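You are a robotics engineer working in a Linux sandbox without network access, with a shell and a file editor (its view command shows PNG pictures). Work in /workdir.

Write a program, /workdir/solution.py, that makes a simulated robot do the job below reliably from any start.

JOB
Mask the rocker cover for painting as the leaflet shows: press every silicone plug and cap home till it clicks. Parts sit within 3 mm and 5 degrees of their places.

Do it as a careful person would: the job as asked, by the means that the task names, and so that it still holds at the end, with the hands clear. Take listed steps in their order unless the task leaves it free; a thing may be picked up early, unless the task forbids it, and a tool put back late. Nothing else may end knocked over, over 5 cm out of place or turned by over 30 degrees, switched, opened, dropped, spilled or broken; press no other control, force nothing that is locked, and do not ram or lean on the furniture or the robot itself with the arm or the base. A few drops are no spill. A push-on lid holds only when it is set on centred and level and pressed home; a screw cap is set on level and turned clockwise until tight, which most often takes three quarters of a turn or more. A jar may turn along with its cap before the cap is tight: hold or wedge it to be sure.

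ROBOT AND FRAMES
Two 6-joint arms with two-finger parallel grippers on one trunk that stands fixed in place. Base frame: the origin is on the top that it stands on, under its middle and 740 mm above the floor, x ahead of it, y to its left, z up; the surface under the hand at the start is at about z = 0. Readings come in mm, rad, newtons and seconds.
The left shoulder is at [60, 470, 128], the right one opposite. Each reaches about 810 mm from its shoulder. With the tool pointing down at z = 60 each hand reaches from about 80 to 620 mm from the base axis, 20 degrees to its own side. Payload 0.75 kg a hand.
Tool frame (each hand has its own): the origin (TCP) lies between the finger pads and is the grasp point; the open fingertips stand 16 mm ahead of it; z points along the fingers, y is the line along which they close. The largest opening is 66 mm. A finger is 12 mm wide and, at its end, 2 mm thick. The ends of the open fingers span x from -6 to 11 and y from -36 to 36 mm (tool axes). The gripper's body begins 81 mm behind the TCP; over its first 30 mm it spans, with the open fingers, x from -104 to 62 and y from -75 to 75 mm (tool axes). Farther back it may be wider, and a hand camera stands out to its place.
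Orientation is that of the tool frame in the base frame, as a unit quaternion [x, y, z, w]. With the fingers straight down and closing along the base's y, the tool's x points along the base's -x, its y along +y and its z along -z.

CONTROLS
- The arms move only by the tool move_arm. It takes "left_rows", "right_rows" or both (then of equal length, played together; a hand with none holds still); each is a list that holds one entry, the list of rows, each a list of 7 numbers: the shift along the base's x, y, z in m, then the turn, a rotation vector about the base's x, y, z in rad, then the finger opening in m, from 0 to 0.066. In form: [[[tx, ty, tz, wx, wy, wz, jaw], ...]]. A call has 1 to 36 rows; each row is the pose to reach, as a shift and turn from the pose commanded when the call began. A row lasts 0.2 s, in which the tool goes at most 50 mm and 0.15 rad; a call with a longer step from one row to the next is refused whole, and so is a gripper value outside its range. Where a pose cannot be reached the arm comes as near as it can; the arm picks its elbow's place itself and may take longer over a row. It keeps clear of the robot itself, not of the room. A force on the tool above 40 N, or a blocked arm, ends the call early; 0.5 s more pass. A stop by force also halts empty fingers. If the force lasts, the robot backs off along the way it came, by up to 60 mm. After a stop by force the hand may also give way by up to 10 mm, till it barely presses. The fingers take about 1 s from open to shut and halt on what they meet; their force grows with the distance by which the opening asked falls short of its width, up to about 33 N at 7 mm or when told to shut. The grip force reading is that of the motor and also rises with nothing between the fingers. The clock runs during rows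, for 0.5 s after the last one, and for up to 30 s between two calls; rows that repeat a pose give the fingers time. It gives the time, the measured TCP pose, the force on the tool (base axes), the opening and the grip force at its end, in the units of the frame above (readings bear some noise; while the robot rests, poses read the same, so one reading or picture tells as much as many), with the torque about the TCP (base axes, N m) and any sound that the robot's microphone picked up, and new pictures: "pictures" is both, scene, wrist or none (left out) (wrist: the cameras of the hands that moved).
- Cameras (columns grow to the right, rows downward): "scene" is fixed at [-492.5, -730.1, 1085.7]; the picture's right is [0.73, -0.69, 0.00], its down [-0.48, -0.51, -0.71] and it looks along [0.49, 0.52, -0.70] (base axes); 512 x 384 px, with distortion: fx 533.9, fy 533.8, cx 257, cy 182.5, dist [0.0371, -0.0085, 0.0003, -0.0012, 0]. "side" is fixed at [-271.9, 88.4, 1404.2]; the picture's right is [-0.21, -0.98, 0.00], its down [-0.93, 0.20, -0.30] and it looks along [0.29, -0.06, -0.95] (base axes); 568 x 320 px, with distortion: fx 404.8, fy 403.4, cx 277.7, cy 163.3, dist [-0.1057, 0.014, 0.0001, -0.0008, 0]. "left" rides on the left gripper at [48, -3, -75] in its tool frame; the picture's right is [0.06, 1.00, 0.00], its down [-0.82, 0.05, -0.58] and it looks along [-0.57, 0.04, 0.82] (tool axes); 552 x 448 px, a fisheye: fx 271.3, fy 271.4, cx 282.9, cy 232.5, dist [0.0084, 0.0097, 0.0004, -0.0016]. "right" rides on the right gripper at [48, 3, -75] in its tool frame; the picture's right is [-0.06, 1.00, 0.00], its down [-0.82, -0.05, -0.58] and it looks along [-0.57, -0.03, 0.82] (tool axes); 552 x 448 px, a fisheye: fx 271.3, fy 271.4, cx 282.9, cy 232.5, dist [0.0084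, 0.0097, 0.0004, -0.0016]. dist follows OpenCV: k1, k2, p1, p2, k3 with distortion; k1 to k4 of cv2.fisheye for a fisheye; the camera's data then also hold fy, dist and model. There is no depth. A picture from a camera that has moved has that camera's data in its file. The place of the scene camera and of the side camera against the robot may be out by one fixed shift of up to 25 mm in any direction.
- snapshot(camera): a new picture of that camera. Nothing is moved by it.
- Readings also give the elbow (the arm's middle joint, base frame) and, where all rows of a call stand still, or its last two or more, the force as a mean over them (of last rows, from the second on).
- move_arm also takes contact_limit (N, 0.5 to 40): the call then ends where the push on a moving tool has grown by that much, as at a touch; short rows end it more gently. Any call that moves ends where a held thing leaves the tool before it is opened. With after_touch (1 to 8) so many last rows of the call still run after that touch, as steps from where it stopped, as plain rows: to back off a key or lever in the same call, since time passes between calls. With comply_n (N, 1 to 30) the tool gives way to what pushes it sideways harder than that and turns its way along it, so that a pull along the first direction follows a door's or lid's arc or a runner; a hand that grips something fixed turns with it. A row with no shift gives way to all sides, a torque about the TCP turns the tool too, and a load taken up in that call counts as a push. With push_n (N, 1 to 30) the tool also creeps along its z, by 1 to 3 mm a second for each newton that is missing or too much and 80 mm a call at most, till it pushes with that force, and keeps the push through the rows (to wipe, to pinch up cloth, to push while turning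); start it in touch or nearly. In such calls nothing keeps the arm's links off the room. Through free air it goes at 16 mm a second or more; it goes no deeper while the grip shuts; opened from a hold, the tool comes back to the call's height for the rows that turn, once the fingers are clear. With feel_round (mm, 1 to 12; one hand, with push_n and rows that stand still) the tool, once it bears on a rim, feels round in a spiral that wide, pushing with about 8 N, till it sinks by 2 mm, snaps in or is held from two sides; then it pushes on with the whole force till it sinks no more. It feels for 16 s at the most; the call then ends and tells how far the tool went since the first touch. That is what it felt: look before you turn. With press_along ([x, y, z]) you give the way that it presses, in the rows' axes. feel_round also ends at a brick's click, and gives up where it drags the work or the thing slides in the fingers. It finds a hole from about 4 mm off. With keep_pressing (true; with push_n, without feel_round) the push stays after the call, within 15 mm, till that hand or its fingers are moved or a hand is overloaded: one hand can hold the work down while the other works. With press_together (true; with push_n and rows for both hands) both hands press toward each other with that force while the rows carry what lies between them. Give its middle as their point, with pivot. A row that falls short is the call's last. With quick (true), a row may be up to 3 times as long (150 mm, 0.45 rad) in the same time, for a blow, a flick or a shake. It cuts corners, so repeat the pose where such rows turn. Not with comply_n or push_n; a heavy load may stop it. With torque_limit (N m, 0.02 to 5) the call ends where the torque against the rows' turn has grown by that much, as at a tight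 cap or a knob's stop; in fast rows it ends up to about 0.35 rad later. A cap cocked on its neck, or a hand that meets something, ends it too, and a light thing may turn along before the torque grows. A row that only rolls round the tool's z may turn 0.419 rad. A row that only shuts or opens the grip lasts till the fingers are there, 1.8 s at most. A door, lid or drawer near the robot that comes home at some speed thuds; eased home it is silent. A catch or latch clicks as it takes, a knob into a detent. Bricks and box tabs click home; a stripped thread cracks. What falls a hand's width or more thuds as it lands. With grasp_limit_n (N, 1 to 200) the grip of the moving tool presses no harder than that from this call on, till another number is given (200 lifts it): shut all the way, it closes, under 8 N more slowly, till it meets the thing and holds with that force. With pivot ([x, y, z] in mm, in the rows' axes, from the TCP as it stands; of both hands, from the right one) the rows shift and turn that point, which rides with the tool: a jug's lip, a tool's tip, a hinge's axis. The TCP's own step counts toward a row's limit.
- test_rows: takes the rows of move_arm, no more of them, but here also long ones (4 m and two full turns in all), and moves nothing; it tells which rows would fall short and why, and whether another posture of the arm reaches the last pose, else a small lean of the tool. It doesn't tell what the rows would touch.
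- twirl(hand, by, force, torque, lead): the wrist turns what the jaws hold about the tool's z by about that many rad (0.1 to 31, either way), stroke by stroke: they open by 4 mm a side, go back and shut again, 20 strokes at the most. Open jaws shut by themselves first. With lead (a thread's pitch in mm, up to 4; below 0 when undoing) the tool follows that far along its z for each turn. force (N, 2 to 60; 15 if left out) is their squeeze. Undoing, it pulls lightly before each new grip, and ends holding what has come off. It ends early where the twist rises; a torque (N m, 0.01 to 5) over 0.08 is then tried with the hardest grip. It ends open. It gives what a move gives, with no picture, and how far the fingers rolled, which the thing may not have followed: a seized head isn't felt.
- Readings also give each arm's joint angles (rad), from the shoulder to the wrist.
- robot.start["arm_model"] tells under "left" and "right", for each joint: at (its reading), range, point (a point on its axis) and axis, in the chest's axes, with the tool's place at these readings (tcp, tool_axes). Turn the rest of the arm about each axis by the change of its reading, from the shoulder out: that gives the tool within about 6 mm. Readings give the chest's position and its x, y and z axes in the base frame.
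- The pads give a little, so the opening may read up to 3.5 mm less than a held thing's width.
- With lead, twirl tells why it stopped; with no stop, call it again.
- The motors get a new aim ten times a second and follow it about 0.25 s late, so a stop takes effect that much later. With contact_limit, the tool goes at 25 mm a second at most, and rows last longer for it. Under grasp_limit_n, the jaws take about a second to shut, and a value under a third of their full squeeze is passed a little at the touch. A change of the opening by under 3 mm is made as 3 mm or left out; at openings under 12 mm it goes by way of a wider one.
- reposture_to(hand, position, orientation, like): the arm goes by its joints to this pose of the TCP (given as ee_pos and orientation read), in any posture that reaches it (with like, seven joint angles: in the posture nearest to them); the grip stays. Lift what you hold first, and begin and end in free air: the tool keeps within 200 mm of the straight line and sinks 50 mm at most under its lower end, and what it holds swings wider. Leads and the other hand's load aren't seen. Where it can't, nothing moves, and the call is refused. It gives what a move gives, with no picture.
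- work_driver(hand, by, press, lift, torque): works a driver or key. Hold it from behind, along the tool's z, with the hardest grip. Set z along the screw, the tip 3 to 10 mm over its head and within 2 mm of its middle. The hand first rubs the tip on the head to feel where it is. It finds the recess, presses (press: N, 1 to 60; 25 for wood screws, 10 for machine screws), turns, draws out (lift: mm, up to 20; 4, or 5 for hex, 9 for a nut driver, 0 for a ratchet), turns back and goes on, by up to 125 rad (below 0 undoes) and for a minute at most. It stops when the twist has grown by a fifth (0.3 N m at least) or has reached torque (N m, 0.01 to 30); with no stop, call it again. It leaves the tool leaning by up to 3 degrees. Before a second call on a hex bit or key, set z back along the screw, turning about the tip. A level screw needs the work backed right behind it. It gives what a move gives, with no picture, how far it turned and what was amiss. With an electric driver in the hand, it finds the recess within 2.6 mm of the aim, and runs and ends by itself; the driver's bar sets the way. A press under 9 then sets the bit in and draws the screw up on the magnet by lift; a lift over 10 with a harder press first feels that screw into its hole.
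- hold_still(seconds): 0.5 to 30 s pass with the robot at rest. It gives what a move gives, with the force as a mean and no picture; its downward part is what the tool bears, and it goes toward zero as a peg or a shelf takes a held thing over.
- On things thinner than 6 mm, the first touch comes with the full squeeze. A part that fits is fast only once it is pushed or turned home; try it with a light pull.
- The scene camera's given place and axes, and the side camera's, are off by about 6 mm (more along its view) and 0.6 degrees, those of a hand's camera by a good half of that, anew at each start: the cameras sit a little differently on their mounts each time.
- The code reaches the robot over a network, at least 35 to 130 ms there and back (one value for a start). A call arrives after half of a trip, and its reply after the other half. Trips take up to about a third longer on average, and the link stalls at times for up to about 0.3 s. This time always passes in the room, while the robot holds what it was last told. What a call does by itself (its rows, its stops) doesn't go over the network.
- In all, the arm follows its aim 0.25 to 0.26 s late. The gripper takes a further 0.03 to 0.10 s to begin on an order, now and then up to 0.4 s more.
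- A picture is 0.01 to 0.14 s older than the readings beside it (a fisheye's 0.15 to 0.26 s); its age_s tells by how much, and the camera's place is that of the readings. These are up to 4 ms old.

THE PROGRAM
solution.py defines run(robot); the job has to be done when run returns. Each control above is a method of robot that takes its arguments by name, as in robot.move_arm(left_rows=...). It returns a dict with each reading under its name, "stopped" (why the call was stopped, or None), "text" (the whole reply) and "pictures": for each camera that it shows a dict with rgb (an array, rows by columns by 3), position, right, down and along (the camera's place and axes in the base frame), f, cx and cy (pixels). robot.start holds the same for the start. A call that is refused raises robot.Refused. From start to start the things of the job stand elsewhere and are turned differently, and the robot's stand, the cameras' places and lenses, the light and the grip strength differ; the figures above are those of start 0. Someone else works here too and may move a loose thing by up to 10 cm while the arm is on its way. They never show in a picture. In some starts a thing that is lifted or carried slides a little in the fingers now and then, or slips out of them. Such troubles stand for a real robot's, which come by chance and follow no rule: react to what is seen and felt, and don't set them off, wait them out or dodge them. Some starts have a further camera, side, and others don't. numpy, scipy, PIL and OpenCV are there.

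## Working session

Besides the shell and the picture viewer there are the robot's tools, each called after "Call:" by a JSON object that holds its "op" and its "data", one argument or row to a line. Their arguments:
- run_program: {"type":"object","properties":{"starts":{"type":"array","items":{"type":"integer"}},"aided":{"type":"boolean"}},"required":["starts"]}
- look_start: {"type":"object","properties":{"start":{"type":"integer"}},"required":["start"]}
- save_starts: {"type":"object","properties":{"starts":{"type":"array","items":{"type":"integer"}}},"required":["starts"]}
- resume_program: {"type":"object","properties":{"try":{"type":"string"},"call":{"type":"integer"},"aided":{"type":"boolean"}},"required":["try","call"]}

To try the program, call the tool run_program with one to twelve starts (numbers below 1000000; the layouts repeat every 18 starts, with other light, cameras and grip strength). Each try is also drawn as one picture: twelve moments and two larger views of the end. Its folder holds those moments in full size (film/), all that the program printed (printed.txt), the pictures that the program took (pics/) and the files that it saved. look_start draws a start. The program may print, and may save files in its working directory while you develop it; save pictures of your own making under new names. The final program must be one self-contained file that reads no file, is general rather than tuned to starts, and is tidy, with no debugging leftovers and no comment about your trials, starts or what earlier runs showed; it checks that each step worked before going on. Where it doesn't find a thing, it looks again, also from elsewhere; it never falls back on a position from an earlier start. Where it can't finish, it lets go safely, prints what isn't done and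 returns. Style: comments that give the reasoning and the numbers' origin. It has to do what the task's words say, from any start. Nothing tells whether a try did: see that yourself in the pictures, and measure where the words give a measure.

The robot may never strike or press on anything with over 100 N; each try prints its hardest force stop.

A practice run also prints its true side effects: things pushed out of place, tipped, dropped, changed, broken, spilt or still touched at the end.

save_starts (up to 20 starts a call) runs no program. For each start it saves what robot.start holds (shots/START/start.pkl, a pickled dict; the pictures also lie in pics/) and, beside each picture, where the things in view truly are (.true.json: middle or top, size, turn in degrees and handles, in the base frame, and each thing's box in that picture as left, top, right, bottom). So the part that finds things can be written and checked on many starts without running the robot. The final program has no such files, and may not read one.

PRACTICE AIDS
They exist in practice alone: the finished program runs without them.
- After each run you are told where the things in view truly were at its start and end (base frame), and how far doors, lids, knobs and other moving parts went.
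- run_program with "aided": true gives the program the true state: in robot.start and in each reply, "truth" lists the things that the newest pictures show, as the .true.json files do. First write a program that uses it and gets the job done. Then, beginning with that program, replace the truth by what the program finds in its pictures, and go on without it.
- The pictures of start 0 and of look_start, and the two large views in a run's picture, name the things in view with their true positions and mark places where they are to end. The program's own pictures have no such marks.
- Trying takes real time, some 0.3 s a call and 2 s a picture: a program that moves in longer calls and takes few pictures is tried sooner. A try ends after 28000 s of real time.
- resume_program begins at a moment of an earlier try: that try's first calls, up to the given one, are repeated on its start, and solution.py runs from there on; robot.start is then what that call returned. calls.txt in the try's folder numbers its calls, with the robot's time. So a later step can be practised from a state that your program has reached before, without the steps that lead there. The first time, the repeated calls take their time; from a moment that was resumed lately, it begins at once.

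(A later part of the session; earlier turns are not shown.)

```bash
cd /workdir; cat src/j_grip.py src/k_job.py
```

```text
# ---------------------------------------------------------------------------
# Choosing how to take a part, and how to stand over a place.  A part is pinched
# across its top end.  Its slant in the fingers is also the hand's lean when it is
# seated, so a lying part is taken with a lean one way and seated with one the other.
# ---------------------------------------------------------------------------
LEANS = np.radians(np.arange(-45, 61, 5.0))        # beyond these the hand meets the bench
HEADINGS = np.radians(np.arange(0, 360, 8.0))
LET_GO = 8.0                                       # mm by which the jaws open beyond a part
REACH = 720.0                                      # from the shoulder to the bench, with the hand leaning
HANDOVER = 2.0                                     # the cost of laying a part down for the other arm


@dataclass
class Room:
    """Two maps: of what must not be touched, and of that together with the loose parts."""
    firm: Terrain
    cluttered: Terrain

    def awkwardness(self, arm, R, p, narrow, wide):
        """The cost of tool poses in which the jaws go between two openings: about 1 for each
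        thing that is tight, more if a loose part gets nudged, infinite for one that won't do."""
        th = arm.calibration.angles(R, p)
        cost = strain(arm, th) + np.minimum(0.3 * strain(arm, arm.calibration.angles(R, p + 60 * UP)), 1.5)
        cost += 2 * np.nan_to_num(np.maximum(0, (1.35 - th[:, 2]) / 0.5)) ** 2      # stretched, it is less exact
        narrow, wide = np.broadcast_arrays(narrow, wide, cost)[:2]
        ok = np.flatnonzero(np.isfinite(cost))
        hand = np.minimum(self.cluttered.hand_gap(R[ok], p[ok]), self.cluttered.forearm_gap(arm, th[ok]))
        cost[ok] += np.where(hand > 4, np.maximum(0, 1.4 - hand / 10), np.inf)
        ok = np.flatnonzero(np.isfinite(cost))
        R, p, narrow, wide = R[ok], p[ok], narrow[ok], wide[ok]
        firm = np.minimum(self.firm.finger_gap(R, p, wide, 1), self.firm.finger_gap(R, p, narrow, 0))
        tight, nudge = (np.clip(-self.cluttered.finger_gap(R, p, wide, margin), 0, 8) / 8 for margin in (3, 1))
        own = np.minimum.reduce([own_gap(arm, th[ok], points)
                                 for points in (HAND_POINTS[::3], *both_fingers(FINGER_POINTS[::5], wide))])
        cost[ok] += np.where((firm > 0) & (own > 0), 0.7 * tight + 4 * np.sqrt(nudge) + np.maximum(0, 1 - own / 6), np.inf)
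        return cost


def pinches(part, daring):
    """Ways to shut the fingers on a part: the line of closing, the point between the pads,
    the width to be spanned, a cost, and whether it can be seated from that hold.  A `daring` of 1
    gives less sure ones, for a part that lies against a board's edge or among holders,
    and one of 2 also tips the hand sideways, for a part close by the arm's foot."""
    kind, axis = part.kind, part.axis
    level = unit(np.cross(UP, axis) + [1e-9, 0, 0])
    around = circle((0, 0, 0), 1.0, 12 if daring == 1 else 24)[:, :2] @ np.array([level, np.cross(axis, level)])
    around = around[np.abs(around[:, 2]) < (0.55 if daring == 2 else 0.2)]
    depths, offsets = (((6, 9), (0,)), ((5, 9, 13, 17), (-2, 0, 2)), ((5, 9, 14), (-1.5, 1.5)))[daring]
    for y, depth, offset in itertools.product(around, depths, offsets):
        radius = np.interp(depth - 6, (0, kind.length), (kind.r_top, kind.r_tip))
        cost = 0.02 * depth + 0.2 * abs(offset) + abs(y[2])
        yield y, part.at(kind.length - depth) + offset * y, 2 * radius, cost, depth < 10
    if daring and abs(axis[2]) < 0.3:        # end to end, or across its diagonal
        slopes, offsets = ((-0.25, 0.25), (-4.5, -2, 2, 4.5)) if daring == 2 else ((0,), (-5, -2.5, 0, 2.5, 5))
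        for yaw, sign, slope, offset in itertools.product((-0.4, -0.2, 0, 0.2, 0.4), (-1, 1), slopes, offsets):
            y = unit(sign * about(2, yaw) @ np.cross(level, UP) + slope * UP)
            middle = np.r_[part.centre[:2], min(part.at(0)[2], part.at(kind.length)[2]) + 1] + offset * np.cross(y, UP)
            yield y, middle, np.ptp(part.outline() @ y), 0.3 + abs(yaw) + abs(slope) + 0.04 * offset ** 2, False


def grasps(arm, part, room, daring=0):
    """Ways to take a part: their costs, tool poses and openings, and the part's slant
    in the fingers, which is NaN if it can only be laid down again from that hold."""
    y, centre, width, cost, seatable = (np.repeat(column, 2 * len(LEANS), 0) for column in zip(*pinches(part, daring)))
    clear = np.resize(np.repeat((4.5, 2.5), len(LEANS)), len(y))      # room beside the part, each side
    x = unit(np.cross(y, UP))
    R = np.stack([x, y, np.cross(x, y)], -1) @ hand_axes(0.0, np.resize(LEANS, len(y)))
    p, jaw = centre - R @ PAD, np.minimum(width + 2 * clear, JAW_OPEN)
    # Where the fingertips would meet the ground, they take the part higher up.
    lift = np.maximum(0, 0.6 - np.minimum(room.firm.finger_gap(R, p, jaw, 1), room.firm.finger_gap(R, p, width - 4, 0)))
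    upward = np.cross(x, y)
    p = p + upward * (lift / upward[:, 2])[:, None]
    ok = ((centre[:, None] - placed(FINGER_POINTS, R, p)) * upward[:, None]).sum(-1).max(1) > 2.0
    cost = cost + daring + 0.2 * lift + 0.2 * (4.5 - clear)
    cost[~ok] = np.inf
    cost[ok] += room.awkwardness(arm, R[ok], p[ok], width[ok] - 4, jaw[ok])
    slant = np.where(seatable, np.arctan2(-R[..., 0] @ part.axis, -R[..., 2] @ part.axis), np.nan)
    found = cost, R, p, jaw, slant
    if daring == 2 or cost.min() < 1.5 + 2 * daring:
        return found
    return [np.concatenate(pair) for pair in zip(found, grasps(arm, part, room, daring + 1))]


def hold_of(part, R, p):
    """The part in the frame of the tool."""
    return part.moved(R.T, -R.T @ p)


def seatings(arm, hold, home, room):
    """Costs and tool poses, for all headings, that put a held part's tip at `home`, upright."""
    x = unit(np.cross([0, 1, 0], hold.axis))
    upright = np.array([x, np.cross(hold.axis, x), hold.axis])
    R = about(2, HEADINGS) @ upright
    p = home - R @ hold.at(0)
    return room.awkwardness(arm, R, p, 2 * hold.kind.r_top - 4, 2 * hold.kind.r_top + LET_GO), R, p


def seating_costs(arm, kind, home, room):
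    """For each of the LEANS as slant, the cost of the best heading.  Upright pushes are the
    stiffest, and a tip on the camera's side of the fingers is best seen; one on the far side is hidden."""
    costs = []
    for slant in LEANS:
        axis = np.array([-np.sin(slant), 0, -np.cos(slant)])
        hold = Part(kind, PAD - (kind.length / 2 - 7) * axis, axis)
        best = np.sort(seatings(arm, hold, home, room)[0])[:4]
        costs.append(np.minimum(best, best[0] + 1.5).mean() + 0.8 * (slant - 0.3) ** 2 + 2 * max(0, -slant))
    return np.minimum(costs, 99)


def cost_at(slant, costs):
    return np.nan_to_num(np.interp(slant, LEANS, costs, left=99, right=99), nan=99)


def resting_leans(kind, axes):
    """For parts held with these axes (tool frame): how far from lying at rest each would
    be (rad) at each lean that the bench allows.  A plug lies with its wide end higher."""
    rise = np.arcsin(np.clip(axes @ hand_axes(0.0, LEANS[1:-1])[:, 2].T, -1, 1))
    return np.abs(rise - np.arctan2(kind.r_top - kind.r_tip, kind.length))


def layings(arm, taker, hold, room, random):
    """Costs and tool poses that lay a held part on a bare spot of the bench within the taker's reach."""
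    spots = random.uniform((-190, -430, 0), (260, 430, 0), (30000, 3))
    for reacher in (arm, taker):
        spots = spots[np.linalg.norm(spots - reacher.calibration.shoulder(), axis=1) < REACH - 100]
    spots = spots[room.cluttered.height(spots, 40) == 0][:1200]
    off_rest = resting_leans(hold.kind, hold.axis)
    lean = random.choice(np.flatnonzero(off_rest < off_rest.min() + 0.1), len(spots))
    R = hand_axes(random.choice(HEADINGS, len(spots)), LEANS[1:-1][lean])
    p = spots - R @ hold.centre
    p[:, 2] -= placed(np.r_[hold.outline(), FINGER_POINTS], R, p)[..., 2].min(1) - 1.0
    width = np.ptp(hold.outline()[:, 1])
    return room.awkwardness(arm, R, p, width - 4, width + LET_GO) + 3 * off_rest[lean], R, p


def watch_postures(watcher, terrain, screens, R, p, target, holder_eye, random):
    """Postures in which the other hand's camera sees a part that is held in the pose (R, p),
    and their merits.  It should look across the line of sight of the holder's own camera."""
    th, eyes, shown = viewpoints(watcher, terrain, target[None], 130, 290, random)
    rays, distance = unit(eyes - target), np.linalg.norm(eyes - target, axis=1)
    hand = placed(np.concatenate([HAND_POINTS, *both_fingers(FINGER_POINTS, 20.0)]), R, p) - target
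    along = rays @ hand.T
    aside = np.sqrt(np.maximum((hand ** 2).sum(1) - along ** 2, 0)) + 99 * (along < 25)
    free = np.clip(aside.min(1) / 30, 0, 1) * shown[:, 0] * in_sight(screens, eyes, target[None])[:, 0]
    crosswise = np.abs(np.cross(unit(rays * [1, 1, 0]), unit((holder_eye - target) * [1, 1, 0]))[:, 2])
    # From 20 to 45 degrees up, both a part's tilt and the rims of the bores show well.
    elevation = 1 - 2 * np.maximum(0, np.abs(rays[:, 2] - 0.52) - 0.17)
    return th, 3 * free * (0.45 + 0.55 * crosswise) * elevation * (180 / np.maximum(distance, 180))
# ---------------------------------------------------------------------------
# The job
# ---------------------------------------------------------------------------
class Trouble(Exception):
    """A step did not go as planned; the caller may try another way."""


class Defeat(Exception):
    """The job cannot be finished."""


SURPRISES = (Trouble, ValueError, cv2.error)       # a fit to a poor picture may come out singular


class Workshop:
    """The robot together with what it knows of the bench.  The world frame is the
    one that the cover had when it was first seen."""

    def __init__(self, robot):
        self.robot = robot
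        self.arms = [Arm(robot, side) for side in ("left", "right")]
        self.random = np.random.default_rng(1)
        self.cover, self.boards, self.leaflet = make_cover(), make_boards(), make_leaflet()
        self.corner = None
        self.loose = []            # parts that lie about
        self.filled = []           # the places that have their part
        self.views = []            # the pictures of the first look round
        self.surveyed = False
        self.missed_at = {}        # for each kind, where a part of it was last seen and then not
        self.to_check = []         # spots at which things may have changed

    def other(self, arm):
        return self.arms[arm is self.arms[0]]

    def nearest_arm(self, point):
        return min(self.arms, key=lambda arm: np.linalg.norm(arm.calibration.shoulder() - point))

    # -- the map ------------------------------------------------------------
    def home_of(self, kind, xy):
        """Where the tip of a seated part is."""
        return self.cover.R @ np.r_[xy, kind.z_home] + self.cover.p

    def seated(self, kind, xy):
        return Part(kind, self.home_of(kind, xy) + kind.length / 2 * UP, UP)

    def all_seated(self):
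        return [self.seated(*place) for place in self.filled]

    def fixed_solids(self):
        solids = self.cover.solids() + self.corner.solids()
        for board in self.boards:
            solids += board.solids() if board.found else []
        if self.leaflet.found:
            solids += self.leaflet.solids()
        else:                      # it may stand anywhere behind the cover
            solids += [step + [FLANGE[0], 0, 0] for step in leaflet_steps(0, 340)]
        shoulders = [arm.calibration.shoulder() * [1, 1, 0] for arm in self.arms]
        for foot in shoulders:     # plate, waist and shoulder
            solids += [circle(foot + z * UP, r) for r, z in ((103, 22), (76, 80), (60, 175))]
        mast = np.mean([foot - arm.linkage.shoulder * [1, 1, 0] for foot, arm in zip(shoulders, self.arms)], 0)
        return solids + [circle(mast + 90 * UP, 50), circle(mast + [-10, 0, 900], 32)]

    def terrain(self, arm, parts=None, postures=None):
        """The map for one arm's moves, with these loose parts and the other arm in these postures."""
        other = self.other(arm)
        solids = self.fixed_solids()
        for th in [other.th] if postures is None else postures:
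            solids += arm_solids(other, th)
        if not self.surveyed:      # a part upright on a board is 44 mm high
            solids.append(corners((-300, -500, 0), (300, 500, 46)))
        parts = (self.loose if parts is None else parts) + self.all_seated()
        return Terrain(solids + [part.outline() for part in parts])

    def room(self, arm, without=None):
        """The maps for planning, with the other arm out of the way."""
        parked = [self.other(arm).linkage.angles(*self.home(self.other(arm)))]
        clutter = [part for part in self.loose if part is not without]
        return Room(self.terrain(arm, [], parked), self.terrain(arm, clutter, parked))

    # -- moving and looking -------------------------------------------------
    def travel(self, arm, goal, terrain=None, **options):
        terrain, home = terrain or self.terrain(arm), arm.linkage.angles(*self.home(arm))
        legs = [route(arm, terrain, arm.th, goal)]
        if legs[0] is None:
            legs = [route(arm, terrain, arm.th, home), route(arm, terrain, home, goal)]
        if any(leg is None for leg in legs):
            arm.setbacks.append(goal)
            raise Trouble(f"no clear way for the {arm.side} arm")
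        arm.move(np.concatenate(legs), **options)

    def rise(self, arm):
        """Straight up, till the arm is free to travel."""
        terrain = self.terrain(arm)
        for _ in range(3):
            if terrain.travel_gap(arm, arm.th) > -4:
                return
            R, p = arm.pose()
            way = way_up(arm, terrain, R, p)
            if way is None:
                return arm.move(arm.line(R, p + np.clip(130 - p[2], 0, 80) * UP), step=12)
            arm.move(way, step=12)

    def home(self, arm):
        """High, before its own shoulder: there the arm is clear of everything."""
        return hand_axes(0.0, 0.0), np.array([280, 0.9 * arm.linkage.shoulder[1], 280])

    def park(self, arm):
        goal = arm.linkage.angles(*self.home(arm))
        if np.abs(goal - arm.th).max() > 0.1:
            self.travel(arm, goal, hold=0)

    def view(self, arm):
        """The arm's picture from where it now rests."""
        picture = arm.reply["pictures"].pop(arm.side, None) or self.robot.snapshot(camera=arm.side)["pictures"][arm.side]
        view = View(picture, arm.th, arm.jaw, arm.gains)
        view.arm = arm
        view.hide_fingers(arm.calibration.mount)
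        view.R, view.p = arm.calibration.camera(arm.th)
        LOG_VIEW(view)
        return view

    def go_to_best(self, arm, candidates, merit, terrain):
        """Goes to the best of these postures that can be reached, and takes a picture."""
        arm.jaw_aim = JAW_OPEN
        merit = merit - 0.05 * np.abs(candidates - arm.th).max(1) - 0.1 * strain(arm, candidates)
        for k in np.argsort(-merit)[:6]:
            path = route(arm, terrain, arm.th, candidates[k])
            if path is not None:
                return arm.move(path, picture=True)
        raise Trouble(f"the {arm.side} camera cannot get a view")

    def look(self, arm, candidates, merit, terrain):
        self.go_to_best(arm, candidates, merit, terrain)
        return self.view(arm)

    # -- getting started ----------------------------------------------------
    def persist(self, action, *arguments):
        for _ in range(4):
            try:
                return action(*arguments)
            except SURPRISES as surprise:
                print(f"Trying again: {surprise}.")
        raise Defeat("the arms cannot get a look round the bench")

    def raise_arms(self):
        start = self.robot.start
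        for arm in self.arms[::-1]:
            picture = start["pictures"][arm.side]
            R, p = arm.linkage.pose(arm.th)
            stated = Rotation.from_matrix(np.stack([picture[k] for k in ("right", "down", "along")], 1)).as_matrix()
            views = [View(picture, arm.th, arm.jaw)]
            R_home, p_home = self.home(arm)
            t = np.linspace(0, 1, 8)[1:, None]
            arm.move(arm.linkage.angles(turn(t * turn_between(R_home, R)) @ R, p + t * (p_home - p)), picture=True)
            views.append(View(arm.reply["pictures"][arm.side], arm.th, arm.jaw))
            arm.calibration.mount = fit_mount(views, R.T @ stated, R.T @ (picture["position"] - p))
            arm.home_view = self.view(arm)
            arm.gains = arm.home_view.gains = white_balance(arm.home_view)
            self.views.append(arm.home_view)

    def find_cover(self):
        """Looks down from high up, short of where the leaflet could be, till the cover shows."""
        arm = self.arms[0]
        for x, y, heading in ((245, 100, -0.7), (230, 60, -0.3), (265, 130, -1.2), (250, 20, 0.0),
                              (250, 200, -1.0), (260, 120, 0.0), (220, 150, -1.6), (270, 60, -0.9)):
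            arm.move([arm.linkage.angles(hand_axes(heading, 0.0), np.array([x, y, 210.0]))], picture=True)
            view = self.view(arm)
            covariance = track_cover(view, self.cover, self.filled) if search_cover(view) else None
            if covariance is not None:
                arm.calibration.add(view.th, view.R, view.p, covariance)
                self.other(arm).calibration.stand_with(arm.calibration)
                self.views.append(view)
                self.cover.found = True
                # Till it has been seen, the side wall is taken to touch the left arm's foot.
                self.corner = make_corner((400, arm.calibration.shoulder()[1] + 110))
                arm.wall_y = self.corner.p[1]
                return
        raise Trouble("the rocker cover is not to be seen")

    def find_corner(self, arm):
        view = arm.home_view
        view.R, view.p = arm.calibration.camera(view.th)
        self.corner.locate([view], (90, 120), 0)
        arm.wall_y = self.corner.p[1]

    def learn_from(self, view):
        calibration = view.arm.calibration
        if len(calibration.sightings) < 3:
            search_cover(view)
        covariance = track_cover(view, self.cover, self.filled)
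        if covariance is not None:
            calibration.add(view.th, view.R, view.p, covariance)
        self.views.append(view)

    def calibrate(self, arm):
        """Looks at the cover in postures as unlike one another as can be."""
        terrain = self.terrain(arm)
        marks = np.array([(*xy, kind.z_mouth + 1) for kind, xy in PLACES])
        tried = [arm.th]
        while len(arm.calibration.sightings) < 6:
            if len(tried) > 14:
                raise Trouble(f"the {arm.side} camera does not make out the cover")
            th, eyes, shown = viewpoints(arm, terrain, marks, 170, 240, self.random)
            steep = unit(eyes - marks.mean(0))[:, 2]
            unlike = np.linalg.norm((th[:, None] - tried) * [1, 1.5, 1.5, 1, 1, 0.5], axis=-1).min(1)
            # The first views, with the arm's errors still unknown, must show all bores from above.
            boldness = 0.1 if len(arm.calibration.sightings) < 2 else 0.7
            merit = 1.5 * np.minimum(shown.mean(1), 0.9 - 0.4 * boldness) + np.minimum(steep, 1 - 0.3 * boldness)
            self.learn_from(self.look(arm, th, merit + boldness * np.minimum(unlike, 1), terrain))
            tried.append(arm.th)

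    def survey(self, arm, targets, count, nearest=190, farthest=270, known=()):
        """Takes pictures, each from where it adds most to what is known of the targets."""
        terrain = self.terrain(arm)
        screens = Terrain(self.fixed_solids())

        def worth(eyes, shown):
            return sight_information(eyes, targets, shown * in_sight(screens, eyes, targets) * steep_enough(eyes, targets))

        views = list(known)
        for _ in range(count):
            so_far = 0.03 * np.eye(3) + sum(worth(view.p, view.shows(targets)) for view in views)
            th, eyes, shown = viewpoints(arm, terrain, targets, nearest, farthest, self.random)
            views.append(self.look(arm, th, np.linalg.slogdet(so_far + worth(eyes, shown))[1].mean(1), terrain))
        return views[len(known):]

    def locate(self, thing, views, span, swing):
        """Finds a big thing in those views that show most of where it last was."""
        outline = placed(thing.edges[:, :3], thing.R, thing.p)
        views = sorted(views, key=lambda v: -v.shows(outline).sum() / np.sqrt(np.linalg.norm(v.p - thing.p)))
        return thing.locate(views[:8], span, swing)

    def find_again(self, thing, arm):
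        """Looks for the cover or a board within the 10 cm by which it may have been moved."""
        outline = placed(thing.edges[:, :3] * [1.4, 1.2, 1], thing.R, thing.p) + 50 * UP
        thing.locate(self.survey(arm, outline, 3, 220, 300), (110, 110), 0.5)
        thing.found = True
        LOG_NOTE("cover" if thing is self.cover else "cover board", thing.p, thing.yaw, thing.quality)

    def follow_cover(self, view, spot):
        """Sets a view's pose by the cover's edges, and says if it could.  Near the spot, the joints
        tell that pose to within 3 mm; if the two differ by more, then the cover has slid."""
        R, p = view.R, view.p
        if track_cover(view, self.cover, self.filled, least=0.35) is None:
            return False
        shift = (R @ view.R.T @ (spot - view.p) + p - spot) * [1, 1, 0]
        if np.linalg.norm(shift) > 3.3:
            yaw = turn_between(R, view.R)[2]
            view.R, self.cover.yaw = about(2, yaw) @ view.R, self.cover.yaw + yaw
            view.p, self.cover.p = (about(2, yaw) @ (q - spot) + spot + shift for q in (view.p, self.cover.p))
            LOG_NOTE("cover follows", self.cover.p, self.cover.yaw)
        return True

    def take_stock(self, views, around, radius):
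        """Brings the list of loose parts up to date within `radius` mm of a point."""
        for part in list(self.loose):
            showing = [view for view in views if view.shows(part.outline()).mean() > 0.6]
            if np.linalg.norm((part.centre - around)[:2]) < radius and len(showing) >= 2:
                self.loose.remove(part)
                fit = fit_part(part, showing, 3.0)
                if fit.support > 0.55:
                    self.loose.append(fit)
                else:
                    self.missed_at[part.kind] = part.centre
        # The leaflet shows parts in their colours, so it is walled off.
        ground = Terrain(self.fixed_solids() + [solid + 500 * UP for solid in self.leaflet.solids()])
        for kind in KINDS:
            if any((kind, xy) not in self.filled for xy in kind.places):
                self.loose += find_parts(kind, views, ground, around, radius, self.loose + self.all_seated())
        self.loose = [at_rest(part, ground) for part in self.loose]

    def start(self):
        """Calibrates both arms on the cover, and maps the bench on both sides of it."""
        self.raise_arms()
        self.persist(self.find_cover)
        sides = []
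        for arm, side in zip(self.arms, (1, -1)):
            self.persist(self.calibrate, arm)
            if side > 0:
                self.find_corner(arm)
            cells = np.array([(x, side * y, 15.0) for x in range(-130, 171, 30) for y in range(180, 441, 30)])
            sides.append((self.persist(self.survey, arm, cells, 7), cells.mean(0)))
            for view in sides[-1][0]:
                self.learn_from(view)
            self.persist(self.park, arm)
        for view in self.views:
            view.R, view.p = view.arm.calibration.camera(view.th)
            view.covariance = CALIBRATED
        for board in self.boards:
            self.locate(board, self.views, (40, 40), 0.3)
        self.locate(self.leaflet, self.views, (70, 150), 0.3)
        self.find_corner(self.arms[0])
        for views, middle in sides:
            self.take_stock(views, middle, 300)
        self.surveyed = True
```

```bash
cd /workdir; sed -n 1,290p src/l_job.py
```

```text
# Pushes in N.  Parts click at 7 to 19; at about that, the grip begins to slide down a plug's taper.
GRIPPED_PUSHES = [(force, 0, 0) for force in (6, 10, 13, 16, 19)]
BARE_PUSHES = ([(force, 0, 0) for force in (3, 3, 7, 10, 13, 16, 19)]
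               + [(16, 2 * np.cos(2.5 * k), 2 * np.sin(2.5 * k)) for k in range(5) for _ in range(2)])


@dataclass
class Plan:
    """How an arm is to take a part that is meant for a place.  If `taker` is set, the part
    cannot be seated from that hold and is first laid down so that this arm can take it."""
    cost: float
    arm: Arm
    part: Part
    place: tuple
    taker: Arm
    R: np.ndarray
    p: np.ndarray
    jaw: float
    way: np.ndarray                # postures from that pose up into the open


class Job(Workshop):
    def __init__(self, robot):
        super().__init__(robot)
        self.plan = None           # the plan that is being followed
        self.hold = None           # its part, in the tool's frame, while that is in the fingers
        self.upset = False         # whether a step has broken off

    def open_places(self, kind):
        return [xy for xy in kind.places if (kind, xy) not in self.filled]

    def at_hand(self, kind):
        """The loose parts of a kind, without those that have defeated every try."""
        return [part for part in self.loose if part.kind is kind and part.failures < 6]

    # -- finding parts again ------------------------------------------------
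    def look_round(self, around, radius, count):
        arm = self.nearest_arm(around)
        self.park(self.other(arm))
        cells = np.r_[around[:2], 15.0] + np.concatenate([circle((0, 0, 0), r * radius, 10) for r in (0.15, 0.5, 0.85)])
        cells[:, 2] += np.minimum(Terrain(self.cover.solids()).height(cells), DECK[2])
        views = self.survey(arm, cells, count, 130 + 0.4 * radius, 200 + 0.4 * radius)
        LOG_BOARDS(self, views)
        for board in self.boards:          # in its place, a board scores about half of its edge points
            (score,), (seen,) = board.match(views, board.p[None], np.array([board.yaw]), 2.0)
            if np.linalg.norm(board.p - around) < 200 and seen > 40 and score < 0.05 * seen:
                self.find_again(board, arm)
        self.take_stock(views, around, radius)

    def search(self, kind):
        """Looks for a part of this kind: where one went missing, and then all over the bench."""
        spots = [(x, y, 0) for x in (-70, 110) for y in (-390, -210, 0, 210, 390)] + [(260, -330, 0), (260, 330, 0)]
        last = self.missed_at.get(kind, self.boards[kind.cap].p)
        for spot in [last, *sorted(np.array(spots, float), key=lambda spot: np.linalg.norm(spot - last))]:
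            LOG_NOTE("search", spot)
            try:
                self.look_round(spot, 140, 5)
            except Trouble:
                self.rise(self.nearest_arm(spot))
            if self.at_hand(kind):
                return
        raise Defeat(f"no {kind.name} is to be found")

    def look_into(self, cap):
        """Tells a cap's open end from its closed one, by a close look at either."""
        arm = self.nearest_arm(cap.centre)
        self.park(self.other(arm))
        terrain, screens = self.terrain(arm), self.terrain(arm, [part for part in self.loose if part is not cap])
        th, eyes, shown = viewpoints(arm, terrain, cap.centre[None], 105, 170, self.random)
        facing = unit(eyes - cap.centre) @ cap.axis
        free = np.where(facing > 0, *(in_sight(screens, eyes, cap.at(h)[None])[:, 0] for h in (cap.kind.length, 0)))
        merit = 3 * np.abs(facing) * free * shown[:, 0] * 120 / np.linalg.norm(eyes - cap.centre, axis=1)
        view = self.look(arm, th, merit, terrain)
        seen = fit_part(cap, [view], 5.0, (2.0, 0.1))
        is_open = end_in_view(seen, view) if seen.support > 0.5 else None
        if is_open is None:
            self.give_over(arm, cap, arm.th)
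        else:
            cap.end_seen = True
            if is_open == (cap.axis @ (view.p - cap.centre) > 0):
                cap.axis = -cap.axis

    def give_over(self, arm, part, th):
        """A part was not as expected: has another look, and will try another posture."""
        LOG_NOTE("give over")
        part.failures += 1
        arm.setbacks.append(th)
        self.rise(arm)
        self.look_round(part.centre, 120, 4)

    # -- taking a part ------------------------------------------------------
    def approach(self, arm, terrain, R, p):
        """The way up from a pose, or None.  With the elbow folded far, the robot is asked whether it
        will go there, and 2 mm beyond: it has rules of its own for keeping clear of itself."""
        way = way_up(arm, terrain, R, p)
        if way is None or way[0][2] < 2.3:
            return way
        path, beyond = route(arm, terrain, arm.th, way[-1]), p + 2 * unit(arm.calibration.shoulder() * [1, 1, 0] - p)
        if path is None:
            return None
        path = np.r_[np.linspace(arm.th, path[0], 7)[1:], np.linspace(*path, 7)[1:-1], way[::-1], [arm.calibration.angles(R, beyond)]]
        return way if np.isfinite(path).all() and arm.can_reach(path) else None

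    def plans(self, arm, part, terrain, tables):
        """For each place, this arm's best way to get the part there."""
        room = self.room(arm, without=part)
        cost, R, p, jaw, slant = grasps(arm, part, room)
        # Laying it down and taking it again costs as much as three tight spots.
        detour = 3 + 2 * part.relaid + 3 * resting_leans(part.kind, part.axis @ R).min(1)
        postures, ways = arm.calibration.angles(R, p), {}
        for xy, table in tables.items():
            onward = {taker: table[taker].min() + HANDOVER * (taker is not arm) for taker in self.arms}
            taker = min(onward, key=onward.get)
            direct, indirect = cost_at(slant, table[arm]), detour + onward[taker]
            total = cost + np.minimum(direct, indirect) + part.failures
            for _ in range(16):
                k = total.argmin()
                if total[k] > 50:
                    break
                if k not in ways:
                    ways[k] = self.approach(arm, terrain, R[k], p[k])
                if ways[k] is not None:
                    yield Plan(total[k], arm, part, xy, None if direct[k] < indirect[k] else taker, R[k], p[k], jaw[k], ways[k])
                    break
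                total[np.abs(postures - postures[k]).max(1) < 0.12] = np.inf

    def choose(self, kind):
        """Shares the places out among the parts, so that the hard places get the handy
        parts, and begins with the easiest pair, which makes room for the others.
        A part that has been left on the cover comes first."""
        parts, places = self.at_hand(kind), self.open_places(kind)
        rooms = {arm: self.room(arm) for arm in self.arms}
        tables = {xy: {arm: seating_costs(arm, kind, self.home_of(kind, xy), rooms[arm]) for arm in self.arms} for xy in places}
        costs, best = np.full((len(parts), len(places)), 99.0), {}
        for (i, part), arm in itertools.product(enumerate(parts), self.arms):
            if np.linalg.norm(part.centre - arm.calibration.shoulder()) < REACH:
                for plan in self.plans(arm, part, rooms[arm].cluttered, tables):
                    pair = i, places.index(plan.place)
                    if plan.cost < costs[pair]:
                        costs[pair], best[pair] = plan.cost, plan
        LOG_COSTS(costs)
        pairs = ([pair for pair in best if parts[pair[0]].centre[2] > DECK[2]]
                 or [pair for pair in zip(*linear_sum_assignment(costs)) if pair in best])
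        return best[min(pairs, key=lambda pair: costs[pair])] if pairs else None

    def pick(self, plan):
        arm, part, way = plan.arm, plan.part, plan.way
        self.park(self.other(arm))
        arm.jaw_aim = JAW_OPEN
        self.travel(arm, way[-1], picture=True)
        # This view counts as exact: the part is wanted where this arm, errors and all, finds it.
        view = self.view(arm)
        view.covariance = np.zeros((6, 6))
        seen = fit_part(part, [view], 5.0, (1.5, 0.07))
        others = [other for other in self.loose + self.all_seated() if other is not part]
        intruding = strangers(view, others + [seen], part.centre, 60)
        LOG_PICK(plan, view, seen, intruding)
        LOG_BOARDS(self, [view])
        if seen.support < 0.45 or np.linalg.norm(seen.centre - part.centre) > 5 or intruding > 60 * (1 + part.failures):
            return self.give_over(arm, part, way[0])
        swing = about(2, np.cross(part.axis, seen.axis)[2])
        R, p = swing @ plan.R, seen.centre + swing @ (plan.p - part.centre)
        arm.jaw_aim = plan.jaw
        steps = arm.calibration.tool(way)[1] - plan.p + p
        arm.move(arm.line(R, steps[-1]))
        hover = steps[min(2 + int(part.kind.r_top / 10), len(steps) - 1)]      # the fingertips just clear of it
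        if not arm.can_reach(arm.line(R, p)):
            part.centre, part.axis = seen.centre, seen.axis
            return arm.setbacks.append(way[0])
        if not (arm.reach(R, hover) and arm.reach(R, p, tolerance=1.2, step=4.0)):
            return self.give_over(arm, part, way[0])
        arm.grip(0, GENTLE_GRIP if part.kind.cap else FULL_GRIP)
        hold = hold_of(seen, *arm.pose())
        hold.centre[1] = 0                 # the fingers have centred it
        LOG_NOTE("jaw", arm.jaw, plan.jaw)
        if not 0.55 * (plan.jaw - 9) < arm.jaw < plan.jaw - 2:
            arm.grip(plan.jaw)
            return self.give_over(arm, part, way[0])
        self.loose.remove(part)
        self.plan, self.hold = plan, hold
        self.rise(arm)

    def lay_down(self):
        """Lays the held part on a bare spot, turned so that it can be taken and seated from there."""
        arm, taker, hold, kind = self.plan.arm, self.plan.taker, self.hold, self.hold.kind
        self.park(self.other(arm))
        room, takers_room = self.room(arm), self.room(taker)
        table = seating_costs(taker, kind, self.home_of(kind, self.plan.place), takers_room)
        cost, R, p = layings(arm, taker, hold, room, self.random)
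        options = []
        for k in np.argsort(cost)[:30 if taker is arm else 90]:
            way = way_up(arm, room.cluttered, R[k], p[k]) if np.isfinite(cost[k]) else None
            if way is not None:
                laid = at_rest(hold.moved(R[k], p[k]), room.firm, 0.4, 12)
                again, *_, slant = grasps(taker, laid, takers_room)
                onward = (again + np.minimum(cost_at(slant, table), 5 + table.min())).min()
                options.append((cost[k] + min(onward, 20), k, way, laid))
        if not options:
            self.plan.taker = arm
            raise Trouble(f"there is no room to lay the {kind.name} down")
        total, k, way, laid = min(options, key=lambda option: option[0])
        LOG_NOTE("lay", taker.side, cost[k], total, laid.centre, laid.axis)
        self.travel(arm, way[-1], room.cluttered)
        for height in (30, 8, 0):
            arm.move(arm.line(R[k], p[k] + height * UP), step=8)
        self.let_go(replace(laid, relaid=laid.relaid + 1))
        self.rise(arm)
        self.look_round(laid.centre, 50, 3)

    def let_go(self, part):
        """Opens the fingers, leaving the part about there."""
        self.plan.arm.grip(max(self.plan.arm.jaw + 2, 2 * part.kind.r_top) + LET_GO)
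        self.hold = None
        self.loose.append(part)

    def make_room(self, part):
        """A part that lies against a board's edge cannot be taken: pushes the board up to 20 mm
        away from it with the shut fingertips, low on that edge.  Says if it could."""
        board = min(self.boards, key=lambda board: np.linalg.norm(board.p - part.centre))
        half, local = board.edges[:, :2].max(0), ((part.centre - board.p) @ board.R)[:2]
        side = np.argmax(np.abs(local) - half)
        away, along = -np.sign(local[side]) * board.R[:, side], board.R[:, 1 - side]
        far_edge = board.p + away * half[side] + np.linspace(-1, 1, 60)[:, None] * along * half[1 - side]
        terrain = self.terrain(self.arms[0])
        distance = sum(np.cumprod([terrain.height(far_edge + d * away).max() == 0 for d in range(4, 24)]))
        if not -3 < abs(local[side]) - half[side] < 22 or distance < 10 or board.pushed + distance > 40:
            return False
        offsets = np.repeat([0, -15, 15, -30, 30], 3 * len(HEADINGS))
        R = np.resize(hand_axes(HEADINGS[:, None], np.array([-0.3, 0, 0.3])), (len(offsets), 3, 3))
        fingers = placed(np.concatenate(both_fingers(FINGER_POINTS, 0.0)), R, np.zeros(3))
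        low = fingers[..., 2].min(1)
        lead = np.where(fingers[..., 2] < low[:, None] + 9, fingers @ away, -np.inf).max(1)
        touch = (board.p - away * (half[side] + lead)[:, None] + along * (offsets - R @ PAD @ along)[:, None]
                 + UP * (4 - low)[:, None])
        arm, before = self.nearest_arm(part.centre), board.p
        self.park(self.other(arm))
        room = self.room(arm)
        cost = room.awkwardness(arm, R, touch - 6 * away, 0.0, 0.0) + 0.03 * np.abs(offsets)
        board.p = before + (distance + 4) * away
        cost += self.room(arm).awkwardness(arm, R, touch + distance * away, 0.0, 0.0)
        board.p = before
        for k in np.argsort(cost)[:8]:
            way = self.approach(arm, room.cluttered, R[k], touch[k] - 6 * away) if np.isfinite(cost[k]) else None
            if way is not None:
                LOG_NOTE("make room", part.centre, away * distance, cost[k], offsets[k])
                arm.jaw_aim = 0
                self.travel(arm, way[-1])
                arm.move(way[:1:-1], step=12)
                if arm.reach(R[k], touch[k] - 6 * away, step=4.0):
                    board.p, board.pushed = before + distance * away, board.pushed + distance
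                    self.to_check += [part.centre, board.p]
                    arm.move(arm.line(R[k], touch[k] + distance * away), step=3)
                    arm.move(arm.line(R[k], touch[k] + (distance - 6) * away))
                self.rise(arm)
                self.find_again(board, arm)
                return True
        return False

    # -- seating it ---------------------------------------------------------
    def stand_over(self, arm, hold, home):
        """Brings the held part over its place, and the other hand's camera to watch it there."""
        watcher, kind = self.other(arm), hold.kind
        room = self.room(arm)
        screens = Terrain(self.fixed_solids() + [part.outline() for part in self.all_seated()])
        cost, R, p = seatings(arm, hold, home, room)
        mouth = home + (kind.z_mouth - kind.z_home + 3) * UP
        options = []
        for k in np.argsort(cost)[[0, 1, 2, 4, 7, 11, 16]]:
            way = way_up(arm, room.cluttered, R[k], p[k]) if cost[k] < min(cost.min() + 1.5, 7) else None
            if way is not None:
                terrain = self.terrain(watcher, postures=[way[0], way[-1]])
                over = p[k] + mouth - home
                th, merit = watch_postures(watcher, terrain, screens, R[k], over, mouth,
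                                           over + R[k] @ arm.calibration.mount[1], self.random)
                options.append((cost[k] - np.max(merit - 0.1 * strain(watcher, th), initial=-9), k, way, terrain, th, merit))
        if not options:
            return False
        total, k, way, terrain, th, merit = min(options, key=lambda option: option[0])
        LOG_NOTE("over", arm.side, cost[k], merit.max(initial=0), np.degrees([np.arctan2(-hold.axis[0], -hold.axis[2]), HEADINGS[k]]), way[0][2])
        self.park(watcher)
        self.travel(arm, way[-1], room.cluttered, picture=True)
        self.go_to_best(watcher, th, merit, terrain)
        return True

    def measure(self, arm, hold):
        """The held part as both hands' cameras see it, with their poses taken from the cover itself.
        Put into the tool's frame by the joint readings, it takes up whatever error these still have."""
        R, p = arm.pose()
```

```bash
cd /workdir; sed -n 290,530p src/l_job.py; cat dev/xl.py dev/e17.py dev/mk.sh
```

```text
        R, p = arm.pose()
        views = [self.view(arm), self.view(self.other(arm))]
        views[1].hide_hand(R, p, arm.jaw)
        tracked = [self.follow_cover(views[1], p), track_cover(views[0], self.cover, self.filled, least=0.35) is not None]
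        # The fingers hide too much of it to tell its tilt well, so that is held to what it
        # was, unless another fits much better: then the part has slipped.
        best = fit_part(hold.moved(R, p), views, 6.0, (4.0, 0.02))
        for slip in (0, 0.35, -0.35, 0.7, -0.7) if best.support < 0.55 else ():
            guess = hold.moved(about(1, slip), PAD - about(1, slip) @ PAD).moved(R, p)
            fit = fit_part(guess, views, 8.0, (8.0, 0.15))
            best = fit if fit.support > best.support + 0.12 else best
        LOG_HELD(self, arm, hold, views, best, self.home_of(hold.kind, self.plan.place))
        if not any(tracked) or best.support < 0.3:
            self.cover.found = False
            self.other(arm).setbacks.append(self.other(arm).th)
            raise Trouble(f"the {hold.kind.name} and its place are not to be seen together")
        return hold_of(best, R, p)

    def start_in(self, arm, xy):
        """Lines the held part up and lowers it some way into its bore or over its pin.
        These take it from 2 mm off; a try that stops on the rim is made again."""
        kind, planned = self.hold.kind, arm.pose()[0]
        depth, bumps = kind.z_mouth - kind.z_home, 0
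        for attempt in range(12):
            hold = self.hold = self.measure(arm, self.hold)
            (R, p), tip, home = arm.pose(), hold.at(0), self.home_of(kind, xy)
            off, tilt = R @ tip + p - home, np.cross(R @ hold.axis, UP)
            if (planned @ hold.axis)[2] < np.cos(0.16):        # it has slipped: the hand must stand otherwise
                return False
            if np.linalg.norm(off[:2]) < 0.8 + 0.07 * attempt and off[2] < depth + 7 and np.linalg.norm(tilt) < 0.05:
                way = arm.line(R, home - R @ tip + (depth - 10) * UP)
                arm.move(way, step=2.5)
                LOG_PRESS(arm, -1, R, home - R @ tip, tip)
                if -arm.miss(R, home - R @ tip, tip)[2] < depth - 4:
                    return True
                arm.play([arm.th], way[-1])
                arm.move(arm.line(R, arm.pose()[1] + 5 * UP))
                bumps += 1
                if bumps == 4:
                    self.hold.end_seen = False
                    break
            else:
                R = turn(tilt) @ R if np.linalg.norm(tilt) > 0.025 else R
                gap = 3.5 if np.linalg.norm(off[:2]) < 6 else 12
                arm.reach(R, home - R @ tip + (depth + gap) * UP, tip, tolerance=0.6)
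        arm.setbacks.append(arm.th)
        return False

    def seat(self):
        arm, kind, xy = self.plan.arm, self.hold.kind, self.plan.place
        self.hold.tries += 1
        in_doubt = kind.cap and not self.hold.end_seen        # it may be upside down
        if in_doubt or self.hold.tries % 4 == 0 or not self.stand_over(arm, self.hold, self.home_of(kind, xy)):
            self.plan.taker = arm
            return
        arm.clicked = False
        if not self.start_in(arm, xy):
            return self.rise(arm)
        R, tip, home = arm.pose()[0], self.hold.at(0), self.home_of(kind, xy)
        if kind.cap:                       # once the pin fills it, a cap can be gripped hard
            arm.move(arm.line(R, home - R @ tip + UP), step=2.5)
            arm.grip(0)
            if arm.jaw < 1.7 * kind.r_top:     # it gives, so the pin is not in it
                arm.grip(0, GENTLE_GRIP)
                self.hold.end_seen = False
                return self.rise(arm)
        arm.press(R, home - R @ tip, tip, GRIPPED_PUSHES)
        LOG_NOTE("CLICK" if arm.clicked else "NOCLICK", kind.name, xy)
        if not arm.clicked and arm.miss(R, home - R @ tip, tip)[2] < -5:       # it has caught beside its place
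            arm.grip(0, GENTLE_GRIP if kind.cap else FULL_GRIP)
            return self.rise(arm)
        part = replace(self.hold, centre=self.seated(kind, xy).centre + 1.5 * UP, axis=UP, tamps=0)
        self.let_go(part)
        self.leave(arm, part, xy)
        self.park(self.other(arm))

    def leave(self, arm, part, xy):
        """Takes the hand from a part that it has pushed.  That is home if it has
        clicked, which it may do only as it is let go; else it gets a look."""
        try:
            self.rise(arm)
        finally:
            if arm.clicked:
                self.loose.remove(part)
                self.filled.append((part.kind, xy))
        LOG_NOTE("left", arm.clicked)
        if not arm.clicked:
            self.look_round(part.centre, 50, 3)

    def half_seated(self, kind):
        """A part that stands in or on an open place of its kind, and that place."""
        for part, xy in itertools.product(self.at_hand(kind), self.open_places(kind)):
            off = part.centre - self.seated(kind, xy).centre
            if np.linalg.norm(off[:2]) < 5 and off[2] < 9 and abs(part.axis[2]) > 0.9 and part.tamps < 3:
                return part, xy
        return None

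    def tamp(self, part, xy):
        """Pushes a part home with the shut fingertips, which cannot slide along it as a grip does.
        A plug can lean by 15 degrees in its bore but clicks only within 5, so its top is
        first drawn over the bore's middle, and then stirred round that."""
        part.tamps += 1
        top, leans = self.seated(part.kind, xy).at(part.kind.length), np.repeat([0.2, 0.35, 0.5, 0.65], len(HEADINGS))
        axes, options = hand_axes(np.resize(HEADINGS, len(leans)), leans), []
        for arm in self.arms:
            room = self.room(arm, without=part)
            cost = room.awkwardness(arm, axes, top - axes @ FINGERTIP, 0.0, 0.0) + 2 * leans
            options += [(cost[k], arm, room, axes[k]) for k in np.argsort(cost)[:20] if np.isfinite(cost[k])]
        for _, arm, room, R in sorted(options, key=lambda option: option[0]):
            if (way := way_up(arm, room.cluttered, R, top - R @ FINGERTIP)) is not None:
                break
        else:
            raise Trouble(f"the fingertips cannot get at the {part.kind.name}")
        self.park(self.other(arm))
        arm.jaw_aim = 0
        self.travel(arm, way[-1], picture=True)
        view = self.view(arm)
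        if track_cover(view, self.cover, self.filled, least=0.35) is None:
            self.cover.found = False
            raise Trouble("the cover is not where it was")
        # Where the camera finds the fingertips, put into the tool's frame by the joint readings.
        (R_mount, p_mount), (R_read, p_read) = arm.calibration.camera_in_tool(), arm.pose()
        tip = R_read.T @ (view.p + view.R @ R_mount.T @ (FINGERTIP - p_mount) - p_read)
        seen = fit_part(part, [view], 3.0, (2.0, 0.15)).at(part.kind.length)
        seen = view.on_plane(view.project(seen), max(top[2], part.at(part.kind.length)[2]))
        upright = (top - seen)[:2]
        pushes = [(force, *upright + shift) for force, *shift in BARE_PUSHES]
        arm.clicked = False
        LOG_NOTE("tamp", upright, part.centre, part.axis)
        borne = arm.reach(R, seen + 5 * UP - R @ tip, tip) and arm.press(R, np.r_[seen[:2], top[2]] - R @ tip, tip, pushes)
        LOG_NOTE("TAMP CLICK" if arm.clicked else "TAMP NOCLICK", part.kind.name, xy, part.tamps, tip - FINGERTIP)
        # What stays upright at that height, however it is pushed and stirred, has clicked unheard.
        arm.clicked |= bool(borne and part.tamps == 3 and np.linalg.norm(upright) < 1.3 and seen[2] < top[2] + 1)
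        if not arm.clicked:
            arm.setbacks.append(arm.th)
        self.leave(arm, part, xy)

    # -- the whole of it ----------------------------------------------------
    def recover(self):
        """Gets the hands clear after a step has broken off, and notes a part that has fallen."""
        if self.hold is not None and not self.plan.arm.holding():
            fallen, self.hold = self.hold.moved(*self.plan.arm.pose()), None
            self.missed_at[fallen.kind] = fallen.centre
            self.to_check.append(fallen.centre)
            LOG_NOTE("FALLEN", fallen.centre)
        for arm in self.arms:
            self.rise(arm)
        if not self.cover.found:
            self.find_again(self.cover, next(arm for arm in self.arms if not arm.holding()))

    def step(self, kind):
        if self.upset or (self.hold is not None and not self.plan.arm.holding()):
            self.recover()
            self.upset = False
        elif self.hold is not None:
            self.lay_down() if self.plan.taker else self.seat()
        elif self.to_check:
            self.look_round(self.to_check.pop(), 130, 5)
        elif not self.at_hand(kind):
            self.search(kind)
        elif half_seated := self.half_seated(kind):
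            self.tamp(*half_seated)
        elif kind.cap and not all(cap.end_seen for cap in self.at_hand(kind)):
            self.look_into(next(cap for cap in self.at_hand(kind) if not cap.end_seen))
        elif any(self.make_room(part) for part in self.at_hand(kind) if part.failures >= 2):
            for part in self.at_hand(kind):
                part.failures = 0
        elif plan := self.choose(kind):
            self.pick(plan)
        else:
            for part in self.at_hand(kind):
                part.failures += 2
                self.to_check.append(part.centre)

    def fill(self, kind):
        for _ in range(20 * len(kind.places) + 25):
            if not self.open_places(kind):
                return
            try:
                self.step(kind)
            except SURPRISES as surprise:
                print(f"Trying again: {surprise}.")
                self.upset = True
        raise Defeat(f"a {kind.name} would not go home")

    def inspect(self):
        """Looks the cover over, and opens again each place whose part is in none of the pictures."""
        arm = self.nearest_arm(self.cover.p)
        self.park(self.other(arm))
        tops = np.array([part.at(part.kind.length) for part in self.all_seated()])
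        views = self.survey(arm, tops, 3)
        views = [view for view in views if track_cover(view, self.cover, self.filled, least=0.35) is not None]
        for place, part, top in zip(list(self.filled), self.all_seated(), tops):
            face = circle(top, 0.6 * part.kind.r_top)
            shares = [(view.sample(view.colours, view.project(face)) == KINDS.index(part.kind) + 1).mean()
                      for view in views if view.shows(face).all()]
            LOG_NOTE("inspect", part.kind.name, np.array(shares))
            if len(shares) >= 2 and max(shares) < 0.1 and not any(
                    fit_part(part, [view], 2.0, (1.0, 0.03)).support > 0.3 for view in views):
                self.filled.remove(place)

    def clear_away(self):
        """Lays down what is still held, and takes both hands up and out of the way."""
        for _ in range(4):
            try:
                self.recover()
                if self.hold is not None:
                    self.plan.taker = self.plan.arm
                    self.lay_down()
                for arm in self.arms:
                    arm.jaw_aim = JAW_OPEN
                    self.park(arm)
                return
            except SURPRISES as surprise:
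                print(f"Trying again: {surprise}.")


def run(robot):
    job = Job(robot)
    try:
        job.start()
        for _ in range(2):
            for kind in KINDS:
                job.fill(kind)
            job.persist(job.inspect)
            if len(job.filled) == len(PLACES):
                break
    except (Defeat, *SURPRISES) as defeat:
        print(f"Giving up: {defeat}.")
    if job.cover.found:
        job.clear_away()
    for kind in KINDS:
        if job.open_places(kind):
            print(f"Not done: {len(job.open_places(kind))} of {len(kind.places)} of the {kind.name}s.")
import pickle,time,os,traceback
np.set_printoptions(precision=2,suppress=True,linewidth=190)
LOG=[]; EV=[]; D=np.pi/180; QUIET=False
def LOG_VIEW(v): v.truth=v.arm.reply.get('truth'); v.t=v.arm.reply['t']; v.index=len(LOG); v.R0,v.p0=v.R,v.p; LOG.append(v)
def fm(a): return np.round(np.asarray(a,float),1).tolist()
def LOG_NOTE(*a): print('   ',*[x if isinstance(x,str) else np.round(np.asarray(x,float),2) for x in a])
def LOG_FIND(*a): pass
def LOG_COSTS(c): print('  costs',fm(c))
def LOG_END(cap,view,sign,d,u): EV.append(('end',view.index,cap.kind.name,cap.centre,cap.axis,sign,d,u)); print('  end',cap.kind.name[:3],'v%d sup %.2f sign %d facing %.2f dark %.2f uneven %.2f'%(view.index,cap.support,sign,abs(cap.axis@unit(view.p-cap.centre)),d,u))
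def LOG_PICK(plan,view,seen,st):
    P=plan.part; EV.append(('pick',view.index,P.kind.name,seen.centre,seen.axis))
    print('PICK',P.kind.name[:3],'t%.0f v%d cost %.1f'%(view.t,view.index,plan.cost),fm(P.centre),'az%.2f'%P.axis[2],'->',plan.place,plan.arm.side[0],plan.taker.side[0] if plan.taker else '-','lean %.0f'%(np.arcsin(-plan.R[2,0])/D),'sup %.2f'%seen.support,'d',fm(seen.centre-P.centre),'str %.0f'%st)
def LOG_MISS(arm,R,p,point=PAD): print('      miss',fm(arm.miss(R,p,point)),'%.1f'%(np.linalg.norm(turn_between(R,arm.pose()[0]))/D))
def LOG_HELD(W,arm,hold,views,fit,home):
    R,p=arm.pose(); g=hold.moved(R,p); EV.append(('held',[v.index for v in views],hold.kind.name,g.centre,g.axis,fit.centre,fit.axis,home,None,[(k.name,xy) for k,xy in W.filled]))
    print('  held v%d'%views[0].index,[getattr(v,'cover_fit',None) for v in views],'sup',np.round(fit.supports,2),'tip',fm(fit.at(0)-home),'tilt',fm(fit.axis[:2]/D),'chg',fm(fit.at(0)-g.at(0)),fm((fit.axis-g.axis)[:2]/D))
def LOG_PRESS(arm,f,R,p,point): print('      F',f,fm(-arm.miss(R,p,point)),fm(arm.reply[arm.side+'_ft_force']),'%.1f'%arm.jaw,arm.reply['stopped'] or '','SNAP' if 'snap' in arm.reply['text'] else '')
def LOG_BOARDS(W,views):
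    o=[]
    for b in W.boards+[W.leaflet]:
        sc,n=b.match(views,b.p[None],np.array([b.yaw]),2.0); o.append('%.0f/%d'%(sc[0],n[0]))
    print('  boards',' '.join(o))
def LOG_PRESSED(W,arm,hold,home,clicked):
    if not clicked: W.measure(arm,hold,home)
def LOG_SEATED(W,views,seen,seated,clicked):
    EV.append(('seated',[v.index for v in views],seen.kind.name,seen.centre,seen.axis))
    print('  SEATED' if clicked else '  NOCLICK','v%d'%views[0].index,[getattr(v,'cover_fit',None) for v in views],np.round(seen.supports,2),fm(seen.centre-seated.centre),fm(seen.axis[:2]/D),'cover',fm(views[1].p-views[1].p0))
def xdump(robot,W):
    keep=lambda v:{k:x for k,x in v.__dict__.items() if k not in('arm','smooth','warmth','colours','contours')}|{'side':v.arm.side}
    pickle.dump(dict(start=robot.start,log=[keep(v) for v in LOG],ev=EV,moves=MOVES,cal={A.side:A.calibration.__dict__|{'linkage':None} for A in W.arms}),open('log.pkl','wb'))
MOVES=[]
class Spy:
    def __init__(s,r): s.r=r; s.start=r.start; s.Refused=r.Refused; s.snapshot=r.snapshot
    def test_rows(s,**k):
        o=s.r.test_rows(**k)
        if 'every row is in reach' not in o['text']: print('TEST',o['text'][:400])
        return o
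    def move_arm(s,**k):
        o=s.r.move_arm(**k); MOVES.append((k,{a:b for a,b in o.items() if a not in('pictures','truth')}))
        if o['stopped'] or 'out of reach' in o['text'] or 'leant' in o['text'] or ('heard' in o['text'] and 'snap' not in o['text']): print('  !!',o['stopped'],[l for l in o['text'].split('\n') if 'heard' in l or 'reach' in l or 'leant' in l])
        return o
real_run=run; JOBS=[]; _init=Job.__init__
def _i(s,r): _init(s,r); JOBS.append(s)
Job.__init__=_i
_start=Job.start
def _s(W): _start(W); print('stock',[(p.kind.name[:3],round(p.support,2)) for p in W.loose],'wall',W.arms[0].wall_y)
Job.start=_s
def run(robot):
    t0=time.time(); import sys; out=sys.stdout; sys.stdout=open('notes.txt','w',buffering=1); err=''
    try: real_run(Spy(robot))
    except Exception as e: err=repr(e); traceback.print_exc(file=sys.stdout)
    finally: xdump(robot,JOBS[0])
    sys.stdout=out; print(len(JOBS[0].filled),round(time.time()-t0),err)
#!/bin/bash
cd /workdir; cat src/[a-y]_*.py dev/xl.py dev/$1.py > solution.py
```

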